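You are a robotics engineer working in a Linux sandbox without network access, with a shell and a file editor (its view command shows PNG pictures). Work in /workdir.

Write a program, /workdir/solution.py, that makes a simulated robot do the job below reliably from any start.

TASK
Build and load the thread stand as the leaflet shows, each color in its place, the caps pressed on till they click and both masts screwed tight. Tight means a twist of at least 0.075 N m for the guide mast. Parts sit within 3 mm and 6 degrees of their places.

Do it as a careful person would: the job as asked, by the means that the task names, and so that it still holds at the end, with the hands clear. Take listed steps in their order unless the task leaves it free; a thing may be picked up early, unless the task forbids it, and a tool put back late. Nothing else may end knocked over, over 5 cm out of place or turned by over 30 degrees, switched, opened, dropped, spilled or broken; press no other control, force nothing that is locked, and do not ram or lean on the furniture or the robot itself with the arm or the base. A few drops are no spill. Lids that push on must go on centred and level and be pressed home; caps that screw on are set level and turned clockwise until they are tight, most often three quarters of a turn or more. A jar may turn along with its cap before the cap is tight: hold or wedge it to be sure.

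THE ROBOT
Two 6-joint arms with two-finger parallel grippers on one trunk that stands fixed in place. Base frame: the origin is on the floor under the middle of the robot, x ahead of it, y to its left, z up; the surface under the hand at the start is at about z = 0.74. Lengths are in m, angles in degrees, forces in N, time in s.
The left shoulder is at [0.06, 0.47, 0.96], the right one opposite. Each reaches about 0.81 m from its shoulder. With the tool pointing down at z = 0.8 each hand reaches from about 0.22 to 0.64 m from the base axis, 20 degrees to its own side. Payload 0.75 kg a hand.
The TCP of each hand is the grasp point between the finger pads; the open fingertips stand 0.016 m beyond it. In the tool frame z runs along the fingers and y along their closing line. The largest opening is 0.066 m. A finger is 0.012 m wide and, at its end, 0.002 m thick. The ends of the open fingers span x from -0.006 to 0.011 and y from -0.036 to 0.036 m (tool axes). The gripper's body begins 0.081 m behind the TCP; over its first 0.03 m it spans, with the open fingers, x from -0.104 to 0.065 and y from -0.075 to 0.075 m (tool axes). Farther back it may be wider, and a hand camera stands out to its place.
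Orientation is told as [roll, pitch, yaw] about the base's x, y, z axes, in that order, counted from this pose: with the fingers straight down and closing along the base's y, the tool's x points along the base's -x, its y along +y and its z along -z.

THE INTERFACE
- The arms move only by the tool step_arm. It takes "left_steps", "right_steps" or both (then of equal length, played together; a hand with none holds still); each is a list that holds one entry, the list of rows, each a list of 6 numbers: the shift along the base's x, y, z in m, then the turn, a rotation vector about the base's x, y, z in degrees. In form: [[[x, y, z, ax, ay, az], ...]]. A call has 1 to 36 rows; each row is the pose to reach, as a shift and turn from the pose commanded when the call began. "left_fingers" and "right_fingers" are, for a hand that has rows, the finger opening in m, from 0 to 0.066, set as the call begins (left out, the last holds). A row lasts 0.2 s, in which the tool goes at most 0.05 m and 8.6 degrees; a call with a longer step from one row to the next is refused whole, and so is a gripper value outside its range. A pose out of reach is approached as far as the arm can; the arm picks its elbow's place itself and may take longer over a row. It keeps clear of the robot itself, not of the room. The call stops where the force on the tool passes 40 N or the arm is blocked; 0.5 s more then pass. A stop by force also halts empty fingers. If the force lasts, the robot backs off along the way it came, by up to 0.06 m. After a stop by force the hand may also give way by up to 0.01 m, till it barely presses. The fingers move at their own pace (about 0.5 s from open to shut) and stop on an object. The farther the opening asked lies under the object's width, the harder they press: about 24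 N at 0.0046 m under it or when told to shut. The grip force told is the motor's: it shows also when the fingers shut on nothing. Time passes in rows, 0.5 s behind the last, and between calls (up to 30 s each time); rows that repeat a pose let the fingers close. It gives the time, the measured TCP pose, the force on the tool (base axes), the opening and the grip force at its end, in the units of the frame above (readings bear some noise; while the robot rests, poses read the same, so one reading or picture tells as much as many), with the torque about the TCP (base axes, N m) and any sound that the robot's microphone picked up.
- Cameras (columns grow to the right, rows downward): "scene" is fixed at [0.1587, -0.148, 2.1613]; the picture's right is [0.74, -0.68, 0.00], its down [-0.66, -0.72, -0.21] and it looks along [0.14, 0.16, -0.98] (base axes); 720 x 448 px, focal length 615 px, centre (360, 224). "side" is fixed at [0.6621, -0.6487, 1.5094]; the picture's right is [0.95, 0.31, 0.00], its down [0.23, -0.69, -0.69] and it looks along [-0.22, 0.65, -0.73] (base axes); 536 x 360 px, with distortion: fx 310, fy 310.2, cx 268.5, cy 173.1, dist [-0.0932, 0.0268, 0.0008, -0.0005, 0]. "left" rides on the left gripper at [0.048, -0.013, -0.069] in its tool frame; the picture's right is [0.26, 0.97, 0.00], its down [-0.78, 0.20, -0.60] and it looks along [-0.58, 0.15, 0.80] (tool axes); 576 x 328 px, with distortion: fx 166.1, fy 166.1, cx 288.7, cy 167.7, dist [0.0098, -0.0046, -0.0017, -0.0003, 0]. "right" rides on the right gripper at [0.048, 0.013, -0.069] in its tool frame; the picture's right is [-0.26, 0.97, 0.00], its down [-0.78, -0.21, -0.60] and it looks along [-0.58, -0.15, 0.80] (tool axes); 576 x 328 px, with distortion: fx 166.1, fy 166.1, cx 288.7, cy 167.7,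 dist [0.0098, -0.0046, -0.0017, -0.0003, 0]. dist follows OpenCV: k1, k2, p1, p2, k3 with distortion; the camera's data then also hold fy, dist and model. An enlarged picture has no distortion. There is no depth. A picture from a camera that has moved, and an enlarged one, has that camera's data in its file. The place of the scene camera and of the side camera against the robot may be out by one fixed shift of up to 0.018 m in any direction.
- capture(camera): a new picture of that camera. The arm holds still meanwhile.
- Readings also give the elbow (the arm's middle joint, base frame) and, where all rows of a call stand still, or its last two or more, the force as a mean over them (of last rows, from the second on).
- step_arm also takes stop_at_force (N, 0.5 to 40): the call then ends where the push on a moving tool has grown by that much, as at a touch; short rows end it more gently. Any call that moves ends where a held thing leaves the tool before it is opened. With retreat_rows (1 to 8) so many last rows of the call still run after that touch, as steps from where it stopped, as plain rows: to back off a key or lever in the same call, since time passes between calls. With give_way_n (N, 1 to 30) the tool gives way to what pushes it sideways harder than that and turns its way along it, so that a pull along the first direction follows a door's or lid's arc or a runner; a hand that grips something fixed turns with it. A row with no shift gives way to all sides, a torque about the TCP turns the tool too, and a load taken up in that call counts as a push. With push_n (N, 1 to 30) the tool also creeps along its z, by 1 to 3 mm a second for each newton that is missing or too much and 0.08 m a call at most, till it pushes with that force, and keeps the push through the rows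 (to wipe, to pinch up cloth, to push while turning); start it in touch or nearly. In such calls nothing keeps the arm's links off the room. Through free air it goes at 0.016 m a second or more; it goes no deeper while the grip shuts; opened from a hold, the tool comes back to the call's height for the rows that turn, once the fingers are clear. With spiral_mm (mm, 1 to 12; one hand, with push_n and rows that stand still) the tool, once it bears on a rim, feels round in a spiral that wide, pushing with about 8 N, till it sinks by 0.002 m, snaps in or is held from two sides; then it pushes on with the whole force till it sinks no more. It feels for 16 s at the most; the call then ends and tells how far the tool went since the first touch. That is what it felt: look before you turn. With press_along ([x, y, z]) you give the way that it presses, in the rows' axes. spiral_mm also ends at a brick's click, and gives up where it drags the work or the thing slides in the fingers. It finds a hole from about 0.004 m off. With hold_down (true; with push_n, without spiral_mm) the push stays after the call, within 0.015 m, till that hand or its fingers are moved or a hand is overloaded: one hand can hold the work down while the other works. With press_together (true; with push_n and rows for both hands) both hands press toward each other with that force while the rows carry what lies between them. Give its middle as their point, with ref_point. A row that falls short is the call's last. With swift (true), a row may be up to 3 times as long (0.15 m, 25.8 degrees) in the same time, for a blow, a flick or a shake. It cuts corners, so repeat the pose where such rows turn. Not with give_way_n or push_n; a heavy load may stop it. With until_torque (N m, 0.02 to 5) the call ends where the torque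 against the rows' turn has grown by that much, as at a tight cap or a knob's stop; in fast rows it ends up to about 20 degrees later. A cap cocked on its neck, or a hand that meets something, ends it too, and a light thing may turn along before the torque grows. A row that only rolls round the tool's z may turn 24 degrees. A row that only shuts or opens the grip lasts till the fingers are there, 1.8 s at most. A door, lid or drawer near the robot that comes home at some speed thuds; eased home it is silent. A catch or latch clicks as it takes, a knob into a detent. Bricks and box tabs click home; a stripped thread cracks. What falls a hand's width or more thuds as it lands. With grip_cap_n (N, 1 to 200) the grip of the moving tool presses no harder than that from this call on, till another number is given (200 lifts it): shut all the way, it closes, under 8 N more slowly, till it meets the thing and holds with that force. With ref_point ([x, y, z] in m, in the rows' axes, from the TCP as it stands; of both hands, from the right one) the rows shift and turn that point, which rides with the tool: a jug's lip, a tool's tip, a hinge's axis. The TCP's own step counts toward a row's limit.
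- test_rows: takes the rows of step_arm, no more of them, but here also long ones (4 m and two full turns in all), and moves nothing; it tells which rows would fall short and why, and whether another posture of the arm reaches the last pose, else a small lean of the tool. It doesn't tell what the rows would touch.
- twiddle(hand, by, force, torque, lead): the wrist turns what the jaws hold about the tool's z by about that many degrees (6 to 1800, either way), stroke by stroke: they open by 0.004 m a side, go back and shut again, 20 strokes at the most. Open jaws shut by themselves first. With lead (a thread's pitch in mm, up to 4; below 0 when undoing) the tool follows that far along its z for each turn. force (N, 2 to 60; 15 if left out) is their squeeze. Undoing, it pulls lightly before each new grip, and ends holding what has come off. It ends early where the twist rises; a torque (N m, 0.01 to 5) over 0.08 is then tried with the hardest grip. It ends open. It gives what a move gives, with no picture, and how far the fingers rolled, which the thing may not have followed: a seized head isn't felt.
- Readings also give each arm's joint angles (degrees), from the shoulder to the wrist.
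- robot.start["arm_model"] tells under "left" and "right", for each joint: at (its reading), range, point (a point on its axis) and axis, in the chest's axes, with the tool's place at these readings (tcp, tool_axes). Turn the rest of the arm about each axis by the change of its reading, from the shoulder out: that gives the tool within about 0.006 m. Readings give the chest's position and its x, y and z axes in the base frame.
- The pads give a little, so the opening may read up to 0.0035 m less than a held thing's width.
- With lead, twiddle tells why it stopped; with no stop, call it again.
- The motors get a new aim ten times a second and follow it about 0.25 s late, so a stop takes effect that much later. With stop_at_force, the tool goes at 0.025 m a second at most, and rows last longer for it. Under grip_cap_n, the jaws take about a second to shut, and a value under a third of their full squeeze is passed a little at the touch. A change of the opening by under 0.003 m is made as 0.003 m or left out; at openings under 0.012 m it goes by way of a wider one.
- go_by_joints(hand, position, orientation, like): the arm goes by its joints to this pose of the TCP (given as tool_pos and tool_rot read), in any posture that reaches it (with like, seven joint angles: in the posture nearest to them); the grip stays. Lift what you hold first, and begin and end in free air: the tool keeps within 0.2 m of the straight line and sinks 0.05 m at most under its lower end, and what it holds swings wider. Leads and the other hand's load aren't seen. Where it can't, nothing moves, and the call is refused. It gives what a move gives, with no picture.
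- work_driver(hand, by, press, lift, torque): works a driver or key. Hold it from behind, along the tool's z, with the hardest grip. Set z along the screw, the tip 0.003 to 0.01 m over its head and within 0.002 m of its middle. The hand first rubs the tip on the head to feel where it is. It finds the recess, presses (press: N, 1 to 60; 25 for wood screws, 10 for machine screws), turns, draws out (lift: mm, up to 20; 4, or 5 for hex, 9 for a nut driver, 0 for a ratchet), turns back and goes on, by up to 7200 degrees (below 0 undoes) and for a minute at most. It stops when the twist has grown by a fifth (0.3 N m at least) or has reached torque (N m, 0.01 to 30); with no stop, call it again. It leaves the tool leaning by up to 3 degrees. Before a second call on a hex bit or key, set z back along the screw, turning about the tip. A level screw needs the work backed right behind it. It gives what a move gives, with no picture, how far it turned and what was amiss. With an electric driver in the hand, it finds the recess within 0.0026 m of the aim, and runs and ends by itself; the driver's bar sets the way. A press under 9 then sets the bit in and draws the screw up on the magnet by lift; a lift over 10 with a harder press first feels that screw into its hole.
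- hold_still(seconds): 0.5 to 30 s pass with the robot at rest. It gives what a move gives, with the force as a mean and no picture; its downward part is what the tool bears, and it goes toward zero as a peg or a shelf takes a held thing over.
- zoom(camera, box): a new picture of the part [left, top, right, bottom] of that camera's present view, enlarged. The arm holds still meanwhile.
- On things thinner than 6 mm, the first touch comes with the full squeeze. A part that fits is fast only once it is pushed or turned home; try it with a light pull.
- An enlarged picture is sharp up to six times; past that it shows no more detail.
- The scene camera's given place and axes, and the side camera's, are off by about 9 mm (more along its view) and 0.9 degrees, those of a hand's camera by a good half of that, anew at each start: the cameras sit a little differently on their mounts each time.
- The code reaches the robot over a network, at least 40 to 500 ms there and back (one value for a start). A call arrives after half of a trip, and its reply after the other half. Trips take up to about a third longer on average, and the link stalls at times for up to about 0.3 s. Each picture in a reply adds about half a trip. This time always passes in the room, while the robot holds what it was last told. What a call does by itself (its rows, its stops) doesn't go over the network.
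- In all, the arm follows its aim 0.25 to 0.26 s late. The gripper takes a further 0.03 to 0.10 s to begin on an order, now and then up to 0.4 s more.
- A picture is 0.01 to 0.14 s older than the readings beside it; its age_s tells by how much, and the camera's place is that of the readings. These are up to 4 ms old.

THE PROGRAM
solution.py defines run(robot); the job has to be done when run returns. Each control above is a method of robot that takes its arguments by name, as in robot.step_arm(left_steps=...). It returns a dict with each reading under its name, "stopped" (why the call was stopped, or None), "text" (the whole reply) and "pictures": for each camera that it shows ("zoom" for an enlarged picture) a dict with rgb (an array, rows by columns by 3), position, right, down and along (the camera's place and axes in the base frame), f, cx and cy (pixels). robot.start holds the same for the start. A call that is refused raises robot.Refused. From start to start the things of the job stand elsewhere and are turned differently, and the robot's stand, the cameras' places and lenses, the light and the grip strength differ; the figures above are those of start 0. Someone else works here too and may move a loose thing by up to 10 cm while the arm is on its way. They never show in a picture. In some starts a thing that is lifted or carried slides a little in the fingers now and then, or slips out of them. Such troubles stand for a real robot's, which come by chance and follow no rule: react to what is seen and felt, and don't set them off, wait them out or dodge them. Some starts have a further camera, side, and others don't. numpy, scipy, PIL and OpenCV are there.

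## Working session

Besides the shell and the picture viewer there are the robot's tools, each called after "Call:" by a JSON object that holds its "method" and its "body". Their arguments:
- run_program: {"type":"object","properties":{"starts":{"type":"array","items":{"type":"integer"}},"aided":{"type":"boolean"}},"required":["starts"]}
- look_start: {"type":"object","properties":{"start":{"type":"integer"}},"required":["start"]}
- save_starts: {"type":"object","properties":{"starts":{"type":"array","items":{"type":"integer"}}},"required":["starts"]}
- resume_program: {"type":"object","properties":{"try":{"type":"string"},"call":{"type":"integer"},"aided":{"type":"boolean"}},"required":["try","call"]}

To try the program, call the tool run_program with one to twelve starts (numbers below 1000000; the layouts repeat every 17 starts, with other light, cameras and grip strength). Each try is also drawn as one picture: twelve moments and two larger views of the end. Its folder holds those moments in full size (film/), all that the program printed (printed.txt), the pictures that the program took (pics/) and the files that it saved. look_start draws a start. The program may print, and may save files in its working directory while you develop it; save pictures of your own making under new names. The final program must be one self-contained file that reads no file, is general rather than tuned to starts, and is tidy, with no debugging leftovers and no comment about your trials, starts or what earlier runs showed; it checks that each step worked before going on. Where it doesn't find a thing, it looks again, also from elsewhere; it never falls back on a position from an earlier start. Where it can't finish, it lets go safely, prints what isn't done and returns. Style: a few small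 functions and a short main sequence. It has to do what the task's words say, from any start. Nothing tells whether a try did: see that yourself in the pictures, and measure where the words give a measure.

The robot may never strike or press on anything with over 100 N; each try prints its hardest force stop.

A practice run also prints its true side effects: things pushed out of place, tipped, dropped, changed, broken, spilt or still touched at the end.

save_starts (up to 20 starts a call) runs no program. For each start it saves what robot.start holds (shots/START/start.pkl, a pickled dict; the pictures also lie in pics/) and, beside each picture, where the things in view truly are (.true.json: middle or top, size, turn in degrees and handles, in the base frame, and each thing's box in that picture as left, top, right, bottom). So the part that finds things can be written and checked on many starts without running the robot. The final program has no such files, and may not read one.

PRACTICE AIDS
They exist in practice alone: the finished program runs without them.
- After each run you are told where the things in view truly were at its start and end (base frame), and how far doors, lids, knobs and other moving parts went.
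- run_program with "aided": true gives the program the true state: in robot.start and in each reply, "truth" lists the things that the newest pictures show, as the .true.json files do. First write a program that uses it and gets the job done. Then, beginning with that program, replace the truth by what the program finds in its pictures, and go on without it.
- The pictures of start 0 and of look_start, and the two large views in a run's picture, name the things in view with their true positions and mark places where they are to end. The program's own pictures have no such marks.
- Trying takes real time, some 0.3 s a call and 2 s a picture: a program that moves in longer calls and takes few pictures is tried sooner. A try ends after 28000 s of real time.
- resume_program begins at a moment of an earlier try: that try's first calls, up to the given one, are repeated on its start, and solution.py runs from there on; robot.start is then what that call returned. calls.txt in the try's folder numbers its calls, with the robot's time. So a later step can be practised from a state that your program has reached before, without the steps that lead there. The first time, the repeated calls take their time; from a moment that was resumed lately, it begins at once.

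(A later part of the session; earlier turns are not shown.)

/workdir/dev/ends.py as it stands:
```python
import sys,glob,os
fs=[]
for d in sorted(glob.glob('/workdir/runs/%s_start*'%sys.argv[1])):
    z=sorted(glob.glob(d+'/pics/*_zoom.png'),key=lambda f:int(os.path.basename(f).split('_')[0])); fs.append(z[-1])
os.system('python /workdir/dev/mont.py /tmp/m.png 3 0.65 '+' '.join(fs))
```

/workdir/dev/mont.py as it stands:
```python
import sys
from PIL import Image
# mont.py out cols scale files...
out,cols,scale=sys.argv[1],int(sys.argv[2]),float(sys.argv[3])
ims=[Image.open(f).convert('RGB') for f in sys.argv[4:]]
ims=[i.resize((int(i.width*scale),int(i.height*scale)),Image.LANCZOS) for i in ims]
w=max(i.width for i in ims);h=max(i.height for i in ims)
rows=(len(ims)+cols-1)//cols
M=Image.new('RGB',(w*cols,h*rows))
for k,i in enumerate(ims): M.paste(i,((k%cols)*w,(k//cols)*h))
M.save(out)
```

Call:
{"method": "run_program", "body": {"starts": [165,166,158,157,168,169,170,171,172,173,174,175]}}

```text
start 165: the program ran to its end; ended at 1615 s after 827 calls; force stops 0; side effects: none; picture: runs/047_start165/film.png
truly, at the start (base frame, m): thread stand base middle [0.476, 0.024, 0.759], turned -91.0 degrees; cone pin middle [0.503, -0.206, 0.791], turned -90.0 degrees; cone seat middle [0.626, 0.421, 0.756], turned -57.0 degrees; thread cone middle [0.339, 0.173, 0.775], turned -45.0 degrees; cone pin middle [0.503, -0.256, 0.791], turned -90.0 degrees; cone seat middle [0.315, 0.394, 0.756], turned 57.0 degrees; thread cone middle [0.404, 0.393, 0.775], turned -79.0 degrees; cone pin middle [0.503, -0.306, 0.791], turned -90.0 degrees; cone seat middle [0.615, 0.321, 0.756], turned -158.0 degrees; thread cone middle [0.354, -0.02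, 0.775], turned 38.0 degrees; spool pin middle [0.453, -0.231, 0.784], turned -90.0 degrees; thread reel middle [0.307, 0.3, 0.765], turned -60.0 degrees; spool pin middle [0.453, -0.281, 0.784], turned -90.0 degrees; thread reel middle [0.694, 0.155, 0.765], turned -102.0 degrees; wound bobbin middle [0.338, -0.289, 0.746], turned -32.0 degrees; thread guide middle [0.604, -0.007, 0.756], turned -91.0 degrees
truly, at the end (base frame, m): thread stand base middle [0.47, 0.022, 0.759], turned -93.0 degrees; cone pin middle [0.508, 0.09, 0.793], turned -18.0 degrees; cone seat middle [0.505, 0.021, 0.778], turned -86.0 degrees; thread cone middle [0.507, 0.089, 0.801], turned -44.0 degrees; cone pin middle [0.505, 0.021, 0.793], turned 4.0 degrees; cone seat middle [0.508, 0.09, 0.778], turned 102.0 degrees; thread cone middle [0.506, 0.021, 0.801], turned -67.0 degrees; cone pin middle [0.502, -0.049, 0.793], turned -85.0 degrees; cone seat middle [0.502, -0.049, 0.778], turned 160.0 degrees; thread cone middle [0.503, -0.049, 0.801], turned 30.0 degrees; spool pin middle [0.438, 0.093, 0.786], turned -16.0 degrees; thread reel middle [0.438, 0.093, 0.787], turned -76.0 degrees; spool pin middle [0.432, -0.046, 0.786], turned -78.0 degrees; thread reel middle [0.432, -0.046, 0.787], turned -106.0 degrees; wound bobbin middle [0.435, 0.024, 0.768], turned -37.0 degrees; thread guide middle [0.504, 0.021, 0.927], turned -93.0 degrees
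CK masts call 488
CK guide call 800
real time 2860 s, cpu 330 s, calls 827

start 166: the program ran to its end; ended at 1577 s after 1044 calls; force stops 0; side effects: none; picture: runs/047_start166/film.png
truly, at the start (base frame, m): thread stand base middle [0.519, -0.019, 0.759], turned -91.0 degrees; cone pin middle [0.446, -0.289, 0.791], turned -99.0 degrees; cone seat middle [0.378, 0.105, 0.756], turned -80.0 degrees; thread cone middle [0.537, 0.362, 0.775], turned 11.0 degrees; cone pin middle [0.438, -0.338, 0.791], turned -99.0 degrees; cone seat middle [0.376, 0.35, 0.756], turned -9.0 degrees; thread cone middle [0.358, 0.268, 0.775], turned 167.0 degrees; cone pin middle [0.43, -0.388, 0.791], turned -99.0 degrees; cone seat middle [0.439, 0.219, 0.756], turned 163.0 degrees; thread cone middle [0.363, -0.017, 0.775], turned 65.0 degrees; spool pin middle [0.393, -0.306, 0.784], turned -99.0 degrees; thread reel middle [0.681, 0.153, 0.765], turned 76.0 degrees; spool pin middle [0.385, -0.355, 0.784], turned -99.0 degrees; thread reel middle [0.599, 0.224, 0.765], turned 152.0 degrees; wound bobbin middle [0.398, -0.489, 0.746], turned 124.0 degrees; thread guide middle [0.647, -0.118, 0.756], turned -86.0 degrees
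truly, at the end (base frame, m): thread stand base middle [0.519, -0.019, 0.759], turned -91.0 degrees; cone pin middle [0.555, 0.051, 0.793], turned -69.0 degrees; cone seat middle [0.551, -0.089, 0.778], turned -94.0 degrees; thread cone middle [0.512, 0.169, 0.766], turned 19.0 degrees; cone pin middle [0.555, -0.019, 0.793], turned -12.0 degrees; cone seat middle [0.555, 0.05, 0.778], turned -18.0 degrees; thread cone middle [0.555, -0.018, 0.801], turned -163.0 degrees; cone pin middle [0.552, -0.089, 0.793], turned -113.0 degrees; cone seat middle [0.554, -0.019, 0.778], turned -131.0 degrees; thread cone middle [0.551, -0.089, 0.801], turned 52.0 degrees; spool pin middle [0.394, -0.305, 0.784], turned -98.0 degrees; thread reel middle [0.681, 0.153, 0.765], turned 76.0 degrees; spool pin middle [0.386, -0.355, 0.784], turned -98.0 degrees; thread reel middle [0.599, 0.224, 0.765], turned 152.0 degrees; wound bobbin middle [0.398, -0.489, 0.746], turned 124.0 degrees; thread guide middle [0.647, -0.118, 0.756], turned -86.0 degrees
Trying again, as the left arm was held up (stopped in row 8 (left hand): the held thing left the tool; the com
Trying again, as the red cone was not found.
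Trying again, as the red cone was not found.
Trying again, as the red cone was not found.
Trying again, as the red cone was not found.
Trying again, as the red cone was not found.
Giving up, as the red cone was not found. Not in place: guide, cap, cap, red cone, green reel, pink reel, mast
real time 2390 s, cpu 553 s, calls 1044

start 158: the program ran to its end; ended at 1755 s after 922 calls; force stops 0; side effects: none; picture: runs/047_start158/film.png
truly, at the start (base frame, m): thread stand base middle [0.47, -0.112, 0.759], turned -90.0 degrees; cone pin middle [0.49, -0.344, 0.791], turned -92.0 degrees; cone seat middle [0.389, 0.142, 0.756], turned -122.0 degrees; thread cone middle [0.651, 0.109, 0.775], turned 107.0 degrees; cone pin middle [0.489, -0.394, 0.791], turned -92.0 degrees; cone seat middle [0.351, 0.22, 0.756], turned 94.0 degrees; thread cone middle [0.499, 0.18, 0.775], turned 117.0 degrees; cone pin middle [0.487, -0.444, 0.791], turned -92.0 degrees; cone seat middle [0.565, 0.304, 0.756], turned 52.0 degrees; thread cone middle [0.467, 0.095, 0.775], turned 151.0 degrees; spool pin middle [0.44, -0.367, 0.784], turned -92.0 degrees; thread reel middle [0.312, 0.357, 0.765], turned 6.0 degrees; spool pin middle [0.438, -0.417, 0.784], turned -92.0 degrees; thread reel middle [0.615, 0.206, 0.765], turned 52.0 degrees; wound bobbin middle [0.686, -0.35, 0.746], turned 55.0 degrees; thread guide middle [0.616, -0.084, 0.756], turned -105.0 degrees
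truly, at the end (base frame, m): thread stand base middle [0.464, -0.111, 0.759], turned -89.0 degrees; cone pin middle [0.499, -0.04, 0.793], turned -30.0 degrees; cone seat middle [0.501, -0.18, 0.778], turned -177.0 degrees; thread cone middle [0.499, -0.041, 0.801], turned 57.0 degrees; cone pin middle [0.5, -0.11, 0.793], turned -44.0 degrees; cone seat middle [0.5, -0.11, 0.778], turned 170.0 degrees; thread cone middle [0.499, -0.11, 0.801], turned 65.0 degrees; cone pin middle [0.5, -0.18, 0.793], turned -54.0 degrees; cone seat middle [0.499, -0.04, 0.778], turned 67.0 degrees; thread cone middle [0.501, -0.179, 0.801], turned 160.0 degrees; spool pin middle [0.428, -0.042, 0.786], turned -46.0 degrees; thread reel middle [0.429, -0.042, 0.787], turned 15.0 degrees; spool pin middle [0.43, -0.181, 0.786], turned -70.0 degrees; thread reel middle [0.431, -0.181, 0.787], turned 10.0 degrees; wound bobbin middle [0.43, -0.111, 0.768], turned 47.0 degrees; thread guide middle [0.499, -0.111, 0.927], turned -89.0 degrees
Trying again, as the right arm was held up (it fell short).
Trying again, as the red cone is not where it was.
CK masts call 552
CK guide call 889
real time 3109 s, cpu 375 s, calls 922

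start 157: the program ran to its end; ended at 809 s after 521 calls; force stops 0; side effects: none; picture: runs/047_start157/film.png
truly, at the start (base frame, m): thread stand base middle [0.475, -0.008, 0.759], turned 89.0 degrees; cone pin middle [0.503, -0.23, 0.791], turned -95.0 degrees; cone seat middle [0.324, -0.126, 0.756], turned 158.0 degrees; thread cone middle [0.35, 0.433, 0.775], turned -129.0 degrees; cone pin middle [0.499, -0.28, 0.791], turned -95.0 degrees; cone seat middle [0.56, 0.476, 0.756], turned -155.0 degrees; thread cone middle [0.515, 0.275, 0.775], turned -5.0 degrees; cone pin middle [0.495, -0.33, 0.791], turned -95.0 degrees; cone seat middle [0.302, 0.202, 0.756], turned -23.0 degrees; thread cone middle [0.385, 0.291, 0.775], turned -9.0 degrees; spool pin middle [0.451, -0.251, 0.784], turned -95.0 degrees; thread reel middle [0.581, 0.391, 0.765], turned -177.0 degrees; spool pin middle [0.447, -0.301, 0.784], turned -95.0 degrees; thread reel middle [0.584, 0.18, 0.765], turned -104.0 degrees; wound bobbin middle [0.675, -0.215, 0.746], turned 77.0 degrees; thread guide middle [0.617, -0.019, 0.756], turned -80.0 degrees
truly, at the end (base frame, m): thread stand base middle [0.475, -0.008, 0.759], turned 89.0 degrees; cone pin middle [0.441, 0.063, 0.793], turned -25.0 degrees; cone seat middle [0.44, -0.077, 0.778], turned 155.0 degrees; thread cone middle [0.44, -0.078, 0.801], turned -158.0 degrees; cone pin middle [0.439, -0.007, 0.793], turned -33.0 degrees; cone seat middle [0.441, 0.062, 0.778], turned 155.0 degrees; thread cone middle [0.439, -0.007, 0.801], turned -71.0 degrees; cone pin middle [0.439, -0.077, 0.793], turned -55.0 degrees; cone seat middle [0.439, -0.007, 0.778], turned 29.0 degrees; thread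 cone middle [0.442, 0.062, 0.801], turned -44.0 degrees; spool pin middle [0.511, 0.062, 0.786], turned -44.0 degrees; thread reel middle [0.508, -0.079, 0.787], turned 141.0 degrees; spool pin middle [0.509, -0.078, 0.786], turned -100.0 degrees; thread reel middle [0.51, 0.063, 0.787], turned -88.0 degrees; wound bobbin middle [0.672, -0.161, 0.746], turned 71.0 degrees; thread guide middle [0.617, -0.019, 0.756], turned -80.0 degrees
Trying again, as the bobbin is not where it was.
Trying again, as no hand can bring the bobbin to its place.
Trying again, as no hand can bring the bobbin to its place.
Trying again, as no hand can bring the bobbin to its place.
Trying again, as no hand can bring the bobbin to its place.
Trying again, as no hand can bring the bobbin to its place.
Giving up, as no hand can bring the bobbin to its place. Not in place: guide, mast, mast, bobbin.
real time 1619 s, cpu 232 s, calls 521

start 168: the program ran to its end; ended at 2062 s after 832 calls; force stops 0; side effects: none; picture: runs/047_start168/film.png
truly, at the start (base frame, m): thread stand base middle [0.465, -0.05, 0.759], turned -90.0 degrees; cone pin middle [0.495, -0.315, 0.791], turned -84.0 degrees; cone seat middle [0.663, 0.146, 0.756], turned -21.0 degrees; thread cone middle [0.419, 0.313, 0.775], turned 33.0 degrees; cone pin middle [0.5, -0.365, 0.791], turned -84.0 degrees; cone seat middle [0.516, 0.177, 0.756], turned -7.0 degrees; thread cone middle [0.342, 0.018, 0.775], turned 86.0 degrees; cone pin middle [0.505, -0.415, 0.791], turned -84.0 degrees; cone seat middle [0.669, 0.24, 0.756], turned -171.0 degrees; thread cone middle [0.534, 0.254, 0.775], turned 168.0 degrees; spool pin middle [0.447, -0.345, 0.784], turned -84.0 degrees;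 thread reel middle [0.458, 0.412, 0.765], turned 109.0 degrees; spool pin middle [0.452, -0.395, 0.784], turned -84.0 degrees; thread reel middle [0.324, 0.264, 0.765], turned 164.0 degrees; wound bobbin middle [0.35, -0.122, 0.746], turned -161.0 degrees; thread guide middle [0.621, -0.044, 0.756], turned -92.0 degrees
truly, at the end (base frame, m): thread stand base middle [0.464, -0.049, 0.759], turned -90.0 degrees; cone pin middle [0.498, 0.021, 0.793], turned 4.0 degrees; cone seat middle [0.499, -0.049, 0.778], turned -13.0 degrees; thread cone middle [0.499, 0.021, 0.801], turned -36.0 degrees; cone pin middle [0.499, -0.049, 0.793], turned -33.0 degrees; cone seat middle [0.499, -0.118, 0.778], turned -26.0 degrees; thread cone middle [0.499, -0.048, 0.801], turned 100.0 degrees; cone pin middle [0.498, -0.119, 0.793], turned -36.0 degrees; cone seat middle [0.498, 0.021, 0.778], turned 173.0 degrees; thread cone middle [0.498, -0.118, 0.801], turned 93.0 degrees; spool pin middle [0.429, 0.021, 0.786], turned -15.0 degrees; thread reel middle [0.429, 0.021, 0.787], turned 61.0 degrees; spool pin middle [0.429, -0.119, 0.786], turned -64.0 degrees; thread reel middle [0.429, -0.119, 0.787], turned 161.0 degrees; wound bobbin middle [0.429, -0.049, 0.768], turned -164.0 degrees; thread guide middle [0.498, -0.049, 0.927], turned -90.0 degrees
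CK masts call 497
CK guide call 808
real time 3342 s, cpu 347 s, calls 832

start 169: the program ran to its end; ended at 1832 s after 963 calls; force stops 0; side effects: none; picture: runs/047_start169/film.png
truly, at the start (base frame, m): thread stand base middle [0.525, -0.12, 0.759], turned -91.0 degrees; cone pin middle [0.553, -0.352, 0.791], turned -84.0 degrees; cone seat middle [0.384, 0.344, 0.756], turned -126.0 degrees; thread cone middle [0.583, 0.13, 0.775], turned -82.0 degrees; cone pin middle [0.559, -0.401, 0.791], turned -84.0 degrees; cone seat middle [0.335, 0.127, 0.756], turned 81.0 degrees; thread cone middle [0.513, 0.204, 0.775], turned 149.0 degrees; cone pin middle [0.564, -0.451, 0.791], turned -84.0 degrees; cone seat middle [0.428, 0.192, 0.756], turned 44.0 degrees; thread cone middle [0.405, 0.08, 0.775], turned 159.0 degrees; spool pin middle [0.506, -0.382, 0.784], turned -84.0 degrees; thread reel middle [0.558, 0.327, 0.765], turned -50.0 degrees; spool pin middle [0.512, -0.432, 0.784], turned -84.0 degrees; thread reel middle [0.398, -0.167, 0.765], turned 79.0 degrees; wound bobbin middle [0.419, -0.438, 0.746], turned -112.0 degrees; thread guide middle [0.66, -0.068, 0.756], turned -86.0 degrees
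truly, at the end (base frame, m): thread stand base middle [0.518, -0.115, 0.759], turned -89.0 degrees; cone pin middle [0.552, -0.044, 0.793], turned -44.0 degrees; cone seat middle [0.552, -0.044, 0.778], turned -179.0 degrees; thread cone middle [0.552, -0.044, 0.801], turned -118.0 degrees; cone pin middle [0.553, -0.114, 0.793], turned -9.0 degrees; cone seat middle [0.554, -0.184, 0.778], turned 13.0 degrees; thread cone middle [0.554, -0.114, 0.801], turned 125.0 degrees; cone pin middle [0.554, -0.184, 0.793], turned -46.0 degrees; cone seat middle [0.553, -0.114, 0.778], turned 52.0 degrees; thread cone middle [0.554, -0.184, 0.801], turned 129.0 degrees; spool pin middle [0.482, -0.046, 0.786], turned -13.0 degrees; thread reel middle [0.482, -0.046, 0.787], turned -38.0 degrees; spool pin middle [0.484, -0.185, 0.786], turned -72.0 degrees; thread reel middle [0.484, -0.185, 0.787], turned 84.0 degrees; wound bobbin middle [0.483, -0.115, 0.768], turned -135.0 degrees; thread guide middle [0.553, -0.114, 0.927], turned -89.0 degrees
CK masts call 518
CK guide call 936
real time 3166 s, cpu 386 s, calls 963

start 170: the program ran to its end; ended at 1632 s after 809 calls; force stops 0; side effects: none; picture: runs/047_start170/film.png
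truly, at the start (base frame, m): thread stand base middle [0.468, 0.061, 0.759], turned -84.0 degrees; cone pin middle [0.533, -0.159, 0.791], turned -104.0 degrees; cone seat middle [0.414, 0.306, 0.756], turned 6.0 degrees; thread cone middle [0.564, 0.338, 0.775], turned 146.0 degrees; cone pin middle [0.521, -0.208, 0.791], turned -104.0 degrees; cone seat middle [0.321, 0.059, 0.756], turned 83.0 degrees; thread cone middle [0.699, 0.26, 0.775], turned 0.0 degrees; cone pin middle [0.508, -0.256, 0.791], turned -104.0 degrees; cone seat middle [0.337, 0.381, 0.756], turned 1.0 degrees; thread cone middle [0.427, 0.394, 0.775], turned 168.0 degrees; spool pin middle [0.478, -0.171, 0.784], turned -104.0 degrees; thread reel middle [0.464, 0.493, 0.765], turned 62.0 degrees; spool pin middle [0.466, -0.22, 0.784], turned -104.0 degrees; thread reel middle [0.347, 0.48, 0.765], turned -19.0 degrees; wound bobbin middle [0.484, -0.37, 0.746], turned 80.0 degrees; thread guide middle [0.64, 0.046, 0.756], turned -89.0 degrees
truly, at the end (base frame, m): thread stand base middle [0.464, 0.062, 0.759], turned -83.0 degrees; cone pin middle [0.491, 0.135, 0.793], turned -68.0 degrees; cone seat middle [0.499, 0.065, 0.778], turned -35.0 degrees; thread cone middle [0.49, 0.134, 0.801], turned 92.0 degrees; cone pin middle [0.499, 0.066, 0.793], turned -128.0 degrees; cone seat middle [0.507, -0.004, 0.778], turned 59.0 degrees; thread cone middle [0.5, 0.065, 0.801], turned -38.0 degrees; cone pin middle [0.507, -0.004, 0.793], turned -103.0 degrees; cone seat middle [0.49, 0.135, 0.778], turned -16.0 degrees; thread cone middle [0.508, -0.004, 0.801], turned 82.0 degrees; spool pin middle [0.42, 0.126, 0.786], turned -9.0 degrees; thread reel middle [0.42, 0.126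, 0.787], turned 20.0 degrees; spool pin middle [0.438, -0.012, 0.786], turned -116.0 degrees; thread reel middle [0.438, -0.012, 0.787], turned -39.0 degrees; wound bobbin middle [0.429, 0.057, 0.768], turned 85.0 degrees; thread guide middle [0.498, 0.065, 0.927], turned -83.0 degrees
Trying again, as the red cone is not where it was.
CK masts call 477
CK guide call 784
real time 2819 s, cpu 325 s, calls 809

start 171: the program ran to its end; ended at 1461 s after 804 calls; force stops 0; side effects: none; picture: runs/047_start171/film.png
truly, at the start (base frame, m): thread stand base middle [0.468, -0.067, 0.759], turned -86.0 degrees; cone pin middle [0.537, -0.292, 0.791], turned -98.0 degrees; cone seat middle [0.313, -0.073, 0.756], turned 101.0 degrees; thread cone middle [0.563, 0.15, 0.775], turned -128.0 degrees; cone pin middle [0.53, -0.342, 0.791], turned -98.0 degrees; cone seat middle [0.519, 0.311, 0.756], turned -73.0 degrees; thread cone middle [0.392, 0.209, 0.775], turned -57.0 degrees; cone pin middle [0.523, -0.391, 0.791], turned -98.0 degrees; cone seat middle [0.352, 0.389, 0.756], turned 32.0 degrees; thread cone middle [0.701, -0.107, 0.775], turned -55.0 degrees; spool pin middle [0.484, -0.31, 0.784], turned -98.0 degrees; thread reel middle [0.307, 0.097, 0.765], turned 27.0 degrees; spool pin middle [0.477, -0.36, 0.784], turned -98.0 degrees; thread reel middle [0.334, 0.008, 0.765], turned -139.0 degrees; wound bobbin middle [0.405, -0.358, 0.746], turned -63.0 degrees; thread guide middle [0.604, -0.097, 0.756], turned -87.0 degrees
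truly, at the end (base frame, m): thread stand base middle [0.466, -0.068, 0.759], turned -86.0 degrees; cone pin middle [0.496, 0.004, 0.793], turned -41.0 degrees; cone seat middle [0.506, -0.135, 0.778], turned 77.0 degrees; thread cone middle [0.497, 0.005, 0.801], turned -147.0 degrees; cone pin middle [0.501, -0.066, 0.793], turned -71.0 degrees; cone seat middle [0.5, -0.066, 0.778], turned -69.0 degrees; thread cone middle [0.501, -0.067, 0.801], turned -69.0 degrees; cone pin middle [0.506, -0.135, 0.793], turned -101.0 degrees; cone seat middle [0.496, 0.004, 0.778], turned 43.0 degrees; thread cone middle [0.507, -0.135, 0.801], turned -77.0 degrees; spool pin middle [0.426, -0.001, 0.786], turned -41.0 degrees; thread reel middle [0.427, -0.001, 0.787], turned 9.0 degrees; spool pin middle [0.436, -0.141, 0.786], turned -71.0 degrees; thread reel middle [0.436, -0.141, 0.787], turned -153.0 degrees; wound bobbin middle [0.431, -0.07, 0.768], turned -62.0 degrees; thread guide middle [0.501, -0.065, 0.927], turned -86.0 degrees
CK masts call 474
CK guide call 780
real time 2606 s, cpu 296 s, calls 804

start 172: the program ran to its end; ended at 1905 s after 908 calls; force stops 0; side effects: none; picture: runs/047_start172/film.png
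truly, at the start (base frame, m): thread stand base middle [0.465, 0.05, 0.759], turned -90.0 degrees; cone pin middle [0.5, -0.17, 0.791], turned -90.0 degrees; cone seat middle [0.321, 0.301, 0.756], turned 116.0 degrees; thread cone middle [0.62, 0.218, 0.775], turned -53.0 degrees; cone pin middle [0.5, -0.22, 0.791], turned -90.0 degrees; cone seat middle [0.418, 0.387, 0.756], turned 137.0 degrees; thread cone middle [0.592, 0.506, 0.775], turned -158.0 degrees; cone pin middle [0.5, -0.27, 0.791], turned -90.0 degrees; cone seat middle [0.407, 0.547, 0.756], turned -123.0 degrees; thread cone middle [0.45, 0.292, 0.775], turned -114.0 degrees; spool pin middle [0.45, -0.195, 0.784], turned -90.0 degrees; thread reel middle [0.318, 0.201, 0.765], turned 161.0 degrees; spool pin middle [0.45, -0.245, 0.784], turned -90.0 degrees; thread reel middle [0.305, 0.106, 0.765], turned 148.0 degrees; wound bobbin middle [0.594, -0.255, 0.746], turned -88.0 degrees; thread guide middle [0.602, -0.007, 0.756], turned -86.0 degrees
truly, at the end (base frame, m): thread stand base middle [0.461, 0.052, 0.759], turned -89.0 degrees; cone pin middle [0.495, 0.122, 0.793], turned -52.0 degrees; cone seat middle [0.498, -0.018, 0.778], turned 161.0 degrees; thread cone middle [0.496, 0.122, 0.801], turned -69.0 degrees; cone pin middle [0.496, 0.052, 0.793], turned 6.0 degrees; cone seat middle [0.497, 0.052, 0.778], turned 165.0 degrees; thread cone middle [0.497, 0.051, 0.801], turned 140.0 degrees; cone pin middle [0.498, -0.018, 0.793], turned -96.0 degrees; cone seat middle [0.495, 0.122, 0.778], turned 162.0 degrees; thread cone middle [0.499, -0.018, 0.801], turned -76.0 degrees; spool pin middle [0.425, 0.121, 0.786], turned -41.0 degrees; thread reel middle [0.425,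 0.121, 0.787], turned 161.0 degrees; spool pin middle [0.428, -0.019, 0.786], turned -58.0 degrees; thread reel middle [0.428, -0.019, 0.787], turned 138.0 degrees; wound bobbin middle [0.426, 0.051, 0.768], turned -38.0 degrees; thread guide middle [0.496, 0.052, 0.927], turned -89.0 degrees
Trying again, as the green reel is not where it was.
CK masts call 511
CK guide call 821
Trying again, as the guide does not sit in its place.
real time 3143 s, cpu 359 s, calls 908

start 173: the program ran to its end; ended at 1782 s after 915 calls; force stops 0; side effects: none; picture: runs/047_start173/film.png
truly, at the start (base frame, m): thread stand base middle [0.473, -0.047, 0.759], turned -90.0 degrees; cone pin middle [0.49, -0.255, 0.791], turned -91.0 degrees; cone seat middle [0.433, 0.23, 0.756], turned 53.0 degrees; thread cone middle [0.36, -0.009, 0.775], turned 11.0 degrees; cone pin middle [0.489, -0.305, 0.791], turned -91.0 degrees; cone seat middle [0.388, 0.34, 0.756], turned -22.0 degrees; thread cone middle [0.582, 0.299, 0.775], turned 3.0 degrees; cone pin middle [0.489, -0.355, 0.791], turned -91.0 degrees; cone seat middle [0.309, 0.239, 0.756], turned -41.0 degrees; thread cone middle [0.46, 0.435, 0.775], turned 47.0 degrees; spool pin middle [0.44, -0.28, 0.784], turned -91.0 degrees; thread reel middle [0.515, 0.296, 0.765], turned -108.0 degrees; spool pin middle [0.439, -0.33, 0.784], turned -91.0 degrees; thread reel middle [0.343, 0.165, 0.765], turned 139.0 degrees; wound bobbin middle [0.317, -0.355, 0.746], turned -176.0 degrees; thread guide middle [0.616, -0.02, 0.756], turned -78.0 degrees
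truly, at the end (base frame, m): thread stand base middle [0.466, -0.046, 0.759], turned -89.0 degrees; cone pin middle [0.499, 0.025, 0.793], turned 12.0 degrees; cone seat middle [0.503, -0.114, 0.778], turned 25.0 degrees; thread cone middle [0.498, 0.024, 0.801], turned 20.0 degrees; cone pin middle [0.501, -0.045, 0.793], turned -25.0 degrees; cone seat middle [0.499, 0.025, 0.778], turned -78.0 degrees; thread cone middle [0.502, -0.045, 0.801], turned -77.0 degrees; cone pin middle [0.503, -0.115, 0.793], turned -44.0 degrees; cone seat middle [0.502, -0.045, 0.778], turned 18.0 degrees; thread cone middle [0.504, -0.114, 0.801], turned -26.0 degrees; spool pin middle [0.429, 0.024, 0.786], turned -19.0 degrees; thread reel middle [0.429, 0.023, 0.787], turned -107.0 degrees; spool pin middle [0.433, -0.117, 0.786], turned -74.0 degrees; thread reel middle [0.433, -0.117, 0.787], turned 107.0 degrees; wound bobbin middle [0.431, -0.046, 0.768], turned -161.0 degrees; thread guide middle [0.501, -0.046, 0.927], turned -89.0 degrees
Trying again, as the blue cone is not where it was.
CK masts call 555
Trying again, as the right arm was held up (stopped in row 9 (right hand): the held thing left the tool; the c
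CK guide call 887
real time 3079 s, cpu 386 s, calls 915

start 174: the program ran to its end; ended at 1520 s after 777 calls; force stops 0; side effects: none; picture: runs/047_start174/film.png
truly, at the start (base frame, m): thread stand base middle [0.475, -0.008, 0.759], turned 89.0 degrees; cone pin middle [0.503, -0.23, 0.791], turned -95.0 degrees; cone seat middle [0.324, -0.126, 0.756], turned 158.0 degrees; thread cone middle [0.35, 0.433, 0.775], turned -129.0 degrees; cone pin middle [0.499, -0.28, 0.791], turned -95.0 degrees; cone seat middle [0.56, 0.476, 0.756], turned -155.0 degrees; thread cone middle [0.515, 0.275, 0.775], turned -5.0 degrees; cone pin middle [0.495, -0.33, 0.791], turned -95.0 degrees; cone seat middle [0.302, 0.202, 0.756], turned -23.0 degrees; thread cone middle [0.385, 0.291, 0.775], turned -9.0 degrees; spool pin middle [0.451, -0.251, 0.784], turned -95.0 degrees; thread reel middle [0.581, 0.391, 0.765], turned -177.0 degrees; spool pin middle [0.447, -0.301, 0.784], turned -95.0 degrees; thread reel middle [0.584, 0.18, 0.765], turned -104.0 degrees; wound bobbin middle [0.675, -0.215, 0.746], turned 77.0 degrees; thread guide middle [0.617, -0.019, 0.756], turned -80.0 degrees
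truly, at the end (base frame, m): thread stand base middle [0.465, -0.007, 0.759], turned 88.0 degrees; cone pin middle [0.432, 0.064, 0.793], turned -39.0 degrees; cone seat middle [0.428, -0.076, 0.778], turned 153.0 degrees; thread cone middle [0.427, -0.076, 0.801], turned -170.0 degrees; cone pin middle [0.43, -0.006, 0.793], turned -34.0 degrees; cone seat middle [0.432, 0.063, 0.778], turned 158.0 degrees; thread cone middle [0.43, -0.008, 0.801], turned -61.0 degrees; cone pin middle [0.428, -0.076, 0.793], turned -55.0 degrees; cone seat middle [0.43, -0.007, 0.778], turned 30.0 degrees; thread cone middle [0.433, 0.063, 0.801], turned -46.0 degrees; spool pin middle [0.502, 0.061, 0.786], turned -19.0 degrees; thread reel middle [0.497, -0.078, 0.787], turned 141.0 degrees; spool pin middle [0.497, -0.079, 0.786], turned -106.0 degrees; thread reel middle [0.502, 0.061, 0.787], turned -101.0 degrees; wound bobbin middle [0.5, -0.009, 0.768], turned 132.0 degrees; thread guide middle [0.43, -0.007, 0.927], turned -92.0 degrees
CK masts call 446
CK guide call 752
real time 2804 s, cpu 307 s, calls 777

start 175: the program ran to its end; ended at 1715 s after 936 calls; force stops 0; side effects: none; picture: runs/047_start175/film.png
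truly, at the start (base frame, m): thread stand base middle [0.47, -0.112, 0.759], turned -90.0 degrees; cone pin middle [0.49, -0.344, 0.791], turned -92.0 degrees; cone seat middle [0.389, 0.142, 0.756], turned -122.0 degrees; thread cone middle [0.651, 0.109, 0.775], turned 107.0 degrees; cone pin middle [0.489, -0.394, 0.791], turned -92.0 degrees; cone seat middle [0.351, 0.22, 0.756], turned 94.0 degrees; thread cone middle [0.499, 0.18, 0.775], turned 117.0 degrees; cone pin middle [0.487, -0.444, 0.791], turned -92.0 degrees; cone seat middle [0.565, 0.304, 0.756], turned 52.0 degrees; thread cone middle [0.467, 0.095, 0.775], turned 151.0 degrees; spool pin middle [0.44, -0.367, 0.784], turned -92.0 degrees; thread reel middle [0.312, 0.357, 0.765], turned 6.0 degrees; spool pin middle [0.438, -0.417, 0.784], turned -92.0 degrees; thread reel middle [0.615, 0.206, 0.765], turned 52.0 degrees; wound bobbin middle [0.686, -0.35, 0.746], turned 55.0 degrees; thread guide middle [0.616, -0.084, 0.756], turned -105.0 degrees
truly, at the end (base frame, m): thread stand base middle [0.465, -0.11, 0.759], turned -89.0 degrees; cone pin middle [0.5, -0.039, 0.793], turned -36.0 degrees; cone seat middle [0.501, -0.179, 0.778], turned -167.0 degrees; thread cone middle [0.5, -0.039, 0.801], turned 97.0 degrees; cone pin middle [0.5, -0.11, 0.793], turned -55.0 degrees; cone seat middle [0.5, -0.11, 0.778], turned 57.0 degrees; thread cone middle [0.501, -0.11, 0.801], turned 70.0 degrees; cone pin middle [0.501, -0.179, 0.793], turned -51.0 degrees; cone seat middle [0.5, -0.039, 0.778], turned 62.0 degrees; thread cone middle [0.501, -0.179, 0.801], turned 118.0 degrees; spool pin middle [0.429, -0.04, 0.786], turned -63.0 degrees; thread reel middle [0.43, -0.04,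 0.787], turned 26.0 degrees; thread reel middle [0.431, -0.18, 0.787], turned 22.0 degrees; wound bobbin middle [0.431, -0.11, 0.768], turned 41.0 degrees; thread guide middle [0.5, -0.11, 0.927], turned -90.0 degrees; spool cap middle [0.429, -0.04, 0.821], turned -125.0 degrees
Trying again, as the left arm was held up (stopped in row 6 (left hand): the held thing left the tool; the com
Trying again, as the left arm was held up (stopped in row 6 (left hand): the held thing left the tool; the com
CK masts call 566
CK guide call 909
real time 3011 s, cpu 348 s, calls 936
```

```bash
cd /workdir; python dev/ends.py 047; grep -n "left the tool\|Trying" runs/047_start166/printed.txt | cut -c1-250; wc -l runs/047_start166/trace.txt; grep -n "== leg" runs/047_start166/trace.txt | tail -5; cat dev/trace.py; cat dev/zm.py
```

```text
1:Trying again, as the left arm was held up (stopped in row 8 (left hand): the held thing left the tool; the com
2:Trying again, as the red cone was not found.
3:Trying again, as the red cone was not found.
4:Trying again, as the red cone was not found.
5:Trying again, as the red cone was not found.
6:Trying again, as the red cone was not found.
701 runs/047_start166/trace.txt
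263:#237 == leg blue cone right cost 0.4 goal held t440
289:#251 == leg yellow cone left cost 1.4 goal  t462
296:#262 == leg yellow cone left cost 1.1 goal held t485
325:#278 == leg red cone left cost 0.9 goal  t511
331:#286 == leg red cone left cost 0.4 goal held t527

# ---- dev only
import pickle, time, os, sys, traceback
np.set_printoptions(linewidth=220, suppress=True, precision=2)
TR = dict(n=0, calls=0, t0=time.time(), log=[], verbose=1, pics=0)
def fmt(x): return '[' + ' '.join('%.1f' % v for v in x) + ']'
def trace(kind, *a):
    if kind == 'see':
        view, shape, C, x, hiders, share, surprise, item, moved = a
        TR['n'] += 1
        name = getattr(item, 'kind', 'finger').replace(' ', '_')
        uv0 = view.outline(shape, C, hiders, 9)[1]; uv = view.outline(shape, C @ twist(x), hiders, 6)[1]
        print('   see %d #%d %s %s n%d sh %.2f sur %.1f d%s r%s%s' % (TR['n'], TR['calls'], view.camera[0], name, len(uv), share, surprise, fmt(x[:3] / MM), fmt(x[3:] / DEG), ' MOVED %.0f' % moved if moved > 4 else ''))
        if TR.get('draw', 1):
            im = view.rgb.copy()
            for u, col in ((uv0, (255, 0, 0)), (uv, (0, 255, 0))):
                for p in u: cv2.circle(im, tuple(int(c) for c in p * 16), 11, col, -1, cv2.LINE_AA, 4)
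            cv2.putText(im, '%d %s %s %.2f' % (TR['n'], view.camera, name, share), (4, 16), 0, .55, (0, 255, 255), 1, cv2.LINE_AA)
            cv2.imwrite(TR.get('dir', '') + 'see_%04d.jpg' % TR['n'], im[..., ::-1], [cv2.IMWRITE_JPEG_QUALITY, 88])
    elif kind == 'rethink':
        thing, move, f0, f1 = a; x = untwist(move @ twist(f1.x)); TR['rethink'] = (x, f0, f1)
        if f1.merit > 1.02 * f0.merit: print('   rethink %s d%s r%s sh %.2f -> %.2f merit x%.2f' % (thing, fmt(x[:3] / MM), fmt(x[3:] / DEG), f0.share, f1.share, f1.merit / max(f0.merit, 1e-3)))
    elif kind == 'drive':
        hand, slack, err, r = a
        if TR['verbose'] > 1 or r['stopped']:
            print('   drive #%d %s t%.0f slack %s err %s F %s w %.1f %s' % (TR['calls'], hand[0], r['clock'], np.round(slack / DEG, 2), np.round(err / DEG, 2), fmt(r[hand + '_ft_force']), r[hand + '_width'] / MM, r['stopped'] or ''))
    elif kind == 'settle':
        if TR['verbose'] > 1: print('   settle', a[0][0], np.round(a[1], 2), np.round(a[2], 2))
    else:
        print('#%d' % TR['calls'], kind, *a)
class Spy:
    "records every call; pictures are kept as png bytes"
    def __init__(s, robot):
        s.robot, s.start, s.Refused = robot, robot.start, robot.Refused
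        TR['log'].append(('start', {}, s.pack(robot.start)))
    def pack(s, r):
        r = dict(r)
        r['pictures'] = {k: {**p, 'rgb': cv2.imencode('.jpg', p['rgb'], [cv2.IMWRITE_JPEG_QUALITY, 97, cv2.IMWRITE_JPEG_SAMPLING_FACTOR, cv2.IMWRITE_JPEG_SAMPLING_FACTOR_444])[1]} for k, p in r.get('pictures', {}).items()}
        return r
    def __getattr__(s, name):
        def f(**k):
            if time.time() - TR['t0'] > 6500: raise TimeoutError('dev limit')
            r = getattr(s.robot, name)(**k); TR['calls'] += 1
            TR['log'].append((name, k, s.pack(r)))
            extra = [l for l in r.get('text', '').splitlines() if not l.startswith(('clock', 'left', 'right', 'chest')) and name != 'zoom']
            if extra: print('#%d TEXT' % TR['calls'], extra)
            if 'truth' in r: TR['truth'] = r['truth']
            return r
        return f
def unpack(r):
    r = dict(r); r['pictures'] = {k: {**p, 'rgb': cv2.imdecode(p['rgb'], 1)} for k, p in r['pictures'].items()}; return r
def spied(main):
    def run(robot):
        out = sys.stdout; sys.stdout = open('trace.txt', 'w', buffering=1)
        try: main(Spy(robot))
        except Exception as e: traceback.print_exc(file=sys.stdout); out.write('EXC %r\n' % e)
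        finally:
            sys.stdout = out
            for l in open('trace.txt'):
                if l[0] not in ' #T' or l.startswith('Trying'): print(l[:110].rstrip())
            pickle.dump(TR['log'], open('log.pkl', 'wb')); print('real time %.0f s, cpu %.0f s, calls %d' % (time.time() - TR['t0'], time.process_time(), TR['calls']))
    return run
def checkpoint(rig, name, **extra):
    w = rig.world; ix = lambda c: w.things.index(c) if isinstance(c, Thing) else c
    things = [dict(t.__dict__, shape=None, home=None, carrier=ix(t.carrier)) for t in w.things]
    pickle.dump(dict(world={**w.__dict__, 'things': things}, slack=rig.slack, lens=rig.lens, reading={k: v for k, v in rig.reading.items() if k != 'pictures'}, extra=extra), open('ck_%s.pkl' % name, 'wb'))
    print('CK', name, 'call', TR['calls'])
def restore(robot, path):
    d = pickle.load(open(path, 'rb')); rig = Rig.__new__(Rig); w = World.__new__(World); w.__dict__.update(d['world'])
    ts = [Thing(t['kind'], None, None, None) for t in w.things]
    for t, s in zip(ts, w.things): t.__dict__.update(s, shape=SHAPES[s['kind']], carrier=ts[s['carrier']] if isinstance(s['carrier'], int) else s['carrier'])
    w.things = ts; rig.sounds = ''; rig.world, rig.robot, rig.slack, rig.lens, rig.reading = w, robot, d['slack'], d['lens'], d['reading']
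    return rig, d['extra']
"zm.py run cols scale calls... : montage of the zooms of these calls (a-b ranges)"
import glob,os,sys
d='/workdir/runs/'+sys.argv[1]
z=sorted(glob.glob(d+'/pics/*_zoom.png'),key=lambda f:int(os.path.basename(f).split('_')[0]))
calls=[l.split() for l in open(d+'/calls.txt') if 'zoom' in l]
m={int(c[0]):f for c,f in zip(calls,z)}
want=[]
for a in sys.argv[4:]:
    lo,_,hi=a.partition('-'); want+=[c for c in range(int(lo),int(hi or lo)+1) if c in m]
print(want)
from PIL import Image, ImageDraw
cols,scale=int(sys.argv[2]),float(sys.argv[3]); w,h=int(576*scale),int(328*scale)
M=Image.new('RGB',(w*cols,h*((len(want)+cols-1)//cols)))
for k,c in enumerate(want):
    i=Image.open(m[c]).convert('RGB').resize((w,h),Image.LANCZOS); ImageDraw.Draw(i).text((3,3),str(c),fill=(0,255,255)); M.paste(i,((k%cols)*w,(k//cols)*h))
M.save('/tmp/m.png')
```

View /tmp/m.png

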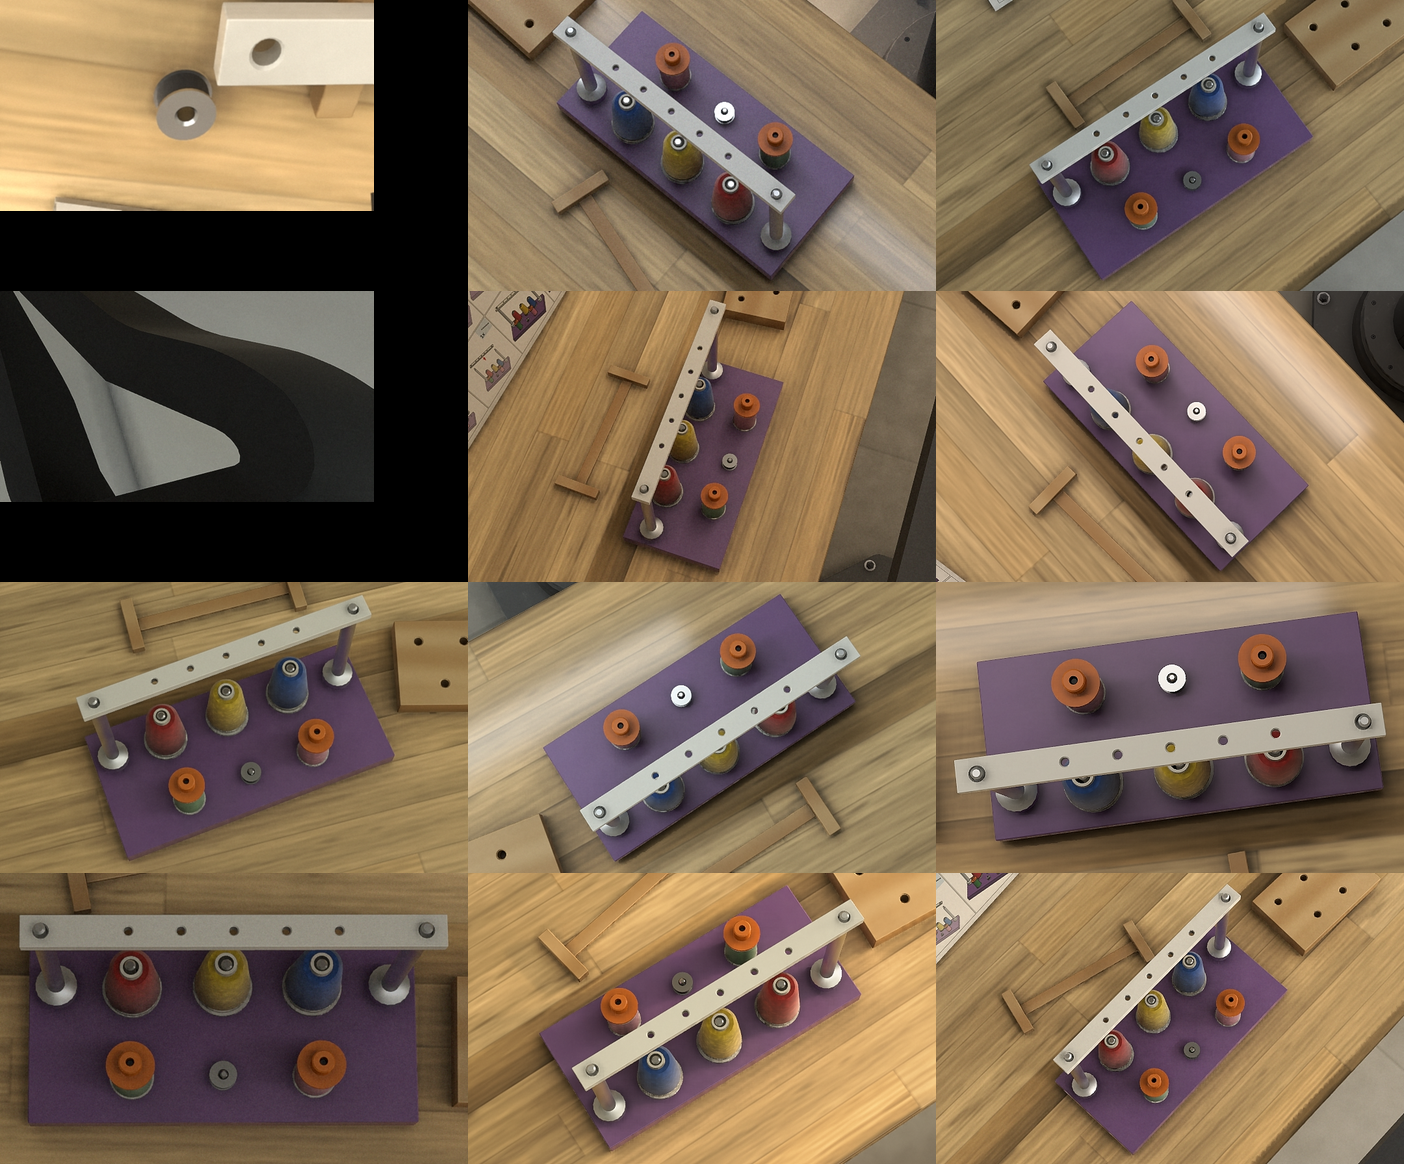

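```bash
cd /workdir; sed -n 325,400p runs/047_start166/trace.txt | cut -c1-200
```

```text
#278 == leg red cone left cost 0.9 goal  t511
   see 211 #280 l cone n256 sh 0.82 sur 0.6 d[0.0 0.5 0.1] r[0.0 -0.1 -0.1]
   see 212 #282 l cone n255 sh 0.82 sur 0.7 d[-0.2 -0.0 -0.3] r[-0.0 -0.0 -0.3]
#283 at [-1.9 3.3 -3.3]
#284 grip red cone 36.7
   see 213 #286 l cone n257 sh 0.84 sur 1.4 d[-0.4 -0.3 0.3] r[-1.0 0.5 -1.6]
#286 == leg red cone left cost 0.4 goal held t527
#287 TEXT ['stopped in row 8 (left hand): the held thing left the tool; the commanded pose is now the measured one']
   drive #287 l t532 slack [-15.4   13.14 -27.45  10.56  13.18 -20.63] err [-15.23  12.04 -27.05  10.36  12.93 -20.43] F [-0.2 0.7 -0.7] w 0.0 stopped in row 8 (left hand): the held thing left the too
Trying again, as the left arm was held up (stopped in row 8 (left hand): the held thing left the tool; the commanded pose is now the measured one).
   see 214 #299 s base n311 sh 0.83 sur 0.7 d[-0.5 0.2 1.6] r[0.1 -0.1 -0.0]
   see 215 #299 s guide n222 sh 0.97 sur 0.4 d[0.6 -0.3 -1.5] r[-0.1 -0.1 -0.0]
   see 216 #299 s block n152 sh 0.67 sur 1.4 d[2.3 -0.5 -4.2] r[0.0 -0.0 0.5] MOVED 28
   see 217 #299 s cap n77 sh 0.74 sur 0.4 d[0.5 -0.5 -1.2] r[0.0 -0.0 -0.0]
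   see 218 #299 s cap n75 sh 0.70 sur 0.4 d[0.5 -0.6 -1.3] r[0.0 0.0 0.0]
   see 219 #299 s reel n104 sh 0.83 sur 0.4 d[-0.6 -0.0 1.2] r[-0.0 0.0 0.1]
   see 220 #299 s reel n107 sh 0.81 sur 0.5 d[-0.6 -0.1 1.4] r[0.0 0.0 0.2]
   see 221 #299 s mast n126 sh 0.80 sur 0.4 d[-0.7 0.5 -0.0] r[-0.1 -0.1 0.0]
   see 222 #299 s mast n148 sh 0.51 sur 0.3 d[1.1 -0.2 0.4] r[-0.1 -0.0 -0.0]
   see 223 #299 s bobbin n65 sh 0.78 sur 0.2 d[-0.2 0.3 0.5] r[-0.0 -0.0 3.3]
#299 scan cone |90L,64L,56L
#299 scan cone |90L,64L,56L
#299 scan cone |90L,64L,56L
   see 224 #301 r base n206 sh 0.79 sur 0.5 d[-0.5 -0.1 0.4] r[-0.0 -0.1 0.1]
#312 scan cone |43,43,37,38,72L,57L,53L,49L,43L
#312 scan cone |43,43,37,38,72L,57L,53L,49L,43L
#312 scan cone |43,43,37,38,72L,57L,53L,49L,43L
#323 scan cone |51,44,46,46,44,77L,51L,51L,47L,55L
#323 scan cone |51,44,46,46,44,77L,51L,51L,47L,55L
#323 scan cone |51,44,46,46,44,77L,51L,51L,47L,55L
#333 scan cone |76,54,52,49,44,94L,80L,74L,61L,63L
#333 scan cone |76,54,52,49,44,94L,80L,74L,61L,63L
#333 scan cone |76,54,52,49,44,94L,80L,74L,61L,63L
   see 225 #333 r cone n58 sh 0.40 sur 2.7 d[-5.9 1.1 0.5] r[2.0 1.8 0.1]
   see 226 #336 l cone n197 sh 0.06 sur 2.4 d[4.4 -1.4 2.0] r[3.1 -0.9 -0.3]
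   see 227 #336 l cone n194 sh 0.07 sur 2.3 d[4.1 -0.4 2.1] r[6.0 0.1 0.9] MOVED 8
   see 228 #338 l cone n168 sh 0.10 sur 2.2 d[-4.9 -1.8 -5.5] r[-2.1 0.2 -0.2]
   see 229 #338 l cone n168 sh 0.10 sur 2.3 d[-5.3 -2.4 -5.7] r[-4.1 0.4 -0.6]
   see 230 #340 l cone n250 sh 0.02 sur 1.3 d[1.6 2.3 0.7] r[2.2 -0.9 -0.3]
   see 231 #340 l cone n225 sh 0.03 sur 2.0 d[3.5 3.1 -0.7] r[6.2 -0.0 0.8] MOVED 6
   see 232 #350 s base n311 sh 0.82 sur 0.6 d[-0.5 0.2 1.6] r[0.0 -0.0 -0.0]
   see 233 #350 s guide n222 sh 0.97 sur 0.2 d[0.3 -0.2 -0.8] r[-0.0 -0.0 -0.0]
   see 234 #350 s block n154 sh 0.68 sur 1.3 d[1.1 -1.5 -4.0] r[-0.0 -0.0 -0.0]
   see 235 #350 s cap n77 sh 0.73 sur 0.4 d[0.4 -0.4 -1.2] r[0.0 -0.0 -0.0]
   see 236 #350 s cap n75 sh 0.69 sur 0.4 d[0.5 -0.5 -1.2] r[0.0 0.0 0.0]
   see 237 #350 s reel n104 sh 0.81 sur 0.5 d[-0.7 -0.1 1.5] r[-0.0 0.0 0.1]
   see 238 #350 s reel n107 sh 0.81 sur 0.4 d[-0.5 -0.2 1.3] r[0.0 -0.0 0.1]
   see 239 #350 s mast n126 sh 0.79 sur 0.3 d[-0.4 0.3 -0.0] r[-0.1 -0.1 0.0]
   see 240 #350 s mast n148 sh 0.50 sur 0.3 d[1.1 -0.1 0.3] r[-0.1 -0.0 -0.0]
   see 241 #350 s bobbin n65 sh 0.79 sur 0.2 d[-0.0 0.3 0.4] r[0.0 -0.0 3.4]
#350 scan cone |56,89L,61L,56L
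#350 scan cone |56,89L,61L,56L
#350 scan cone |56,89L,61L,56L
#360 scan cone |67,55,44,46,46,95L,66L,60L,60L,59L
#360 scan cone |67,55,44,46,46,95L,66L,60L,60L,59L
#360 scan cone |67,55,44,46,46,95L,66L,60L,60L,59L
   see 242 #360 l cone n164 sh 0.38 sur 2.0 d[-5.1 2.5 -2.4] r[-0.1 0.6 -0.0]
   see 243 #362 l cone n241 sh 0.26 sur 3.0 d[2.0 -4.1 5.2] r[-1.4 0.2 0.1] MOVED 51
   see 244 #362 l cone n236 sh 0.28 sur 4.2 d[3.3 -4.8 2.3] r[-1.0 1.1 0.1] MOVED 22
   see 245 #364 l cone n172 sh 0.26 sur 4.2 d[3.6 -6.0 0.7] r[-3.3 0.8 0.3] MOVED 26
   see 246 #364 l cone n170 sh 0.26 sur 2.3 d[3.1 -5.9 -0.3] r[-4.4 -0.3 -0.3] MOVED 36
   see 247 #366 l cone n214 sh 0.34 sur 3.8 d[-3.6 3.5 3.9] r[5.1 1.5 -0.0] MOVED 41
   see 248 #366 l cone n216 sh 0.32 sur 2.7 d[-3.7 4.6 4.1] r[6.8 1.4 0.6] MOVED 84
#376 scan cone |57,53,44,46,48,89L,58L,64L,60L,61L
#376 scan cone |57,53,44,46,48,89L,58L,64L,60L,61L
#376 scan cone |57,53,44,46,48,89L,58L,64L,60L,61L
#387 scan cone |53,47,41,44,42,75L,50L,49L,56L,44L
#387 scan cone |53,47,41,44,42,75L,50L,49L,56L,44L
#387 scan cone |53,47,41,44,42,75L,50L,49L,56L,44L
#397 scan cone |69,53,43,39,43,91L,77L,74L,61L,62L
#397 scan cone |69,53,43,39,43,91L,77L,74L,61L,62L
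#397 scan cone |69,53,43,39,43,91L,77L,74L,61L,62L
#408 scan cone |58,58,54,58,90L,80L,75L,73L
#408 scan cone |58,58,54,58,90L,80L,75L,73L
#408 scan cone |58,58,54,58,90L,80L,75L,73L
#418 scan cone |38,39,40,36,34,58L,65L,51L,52L,60L
```

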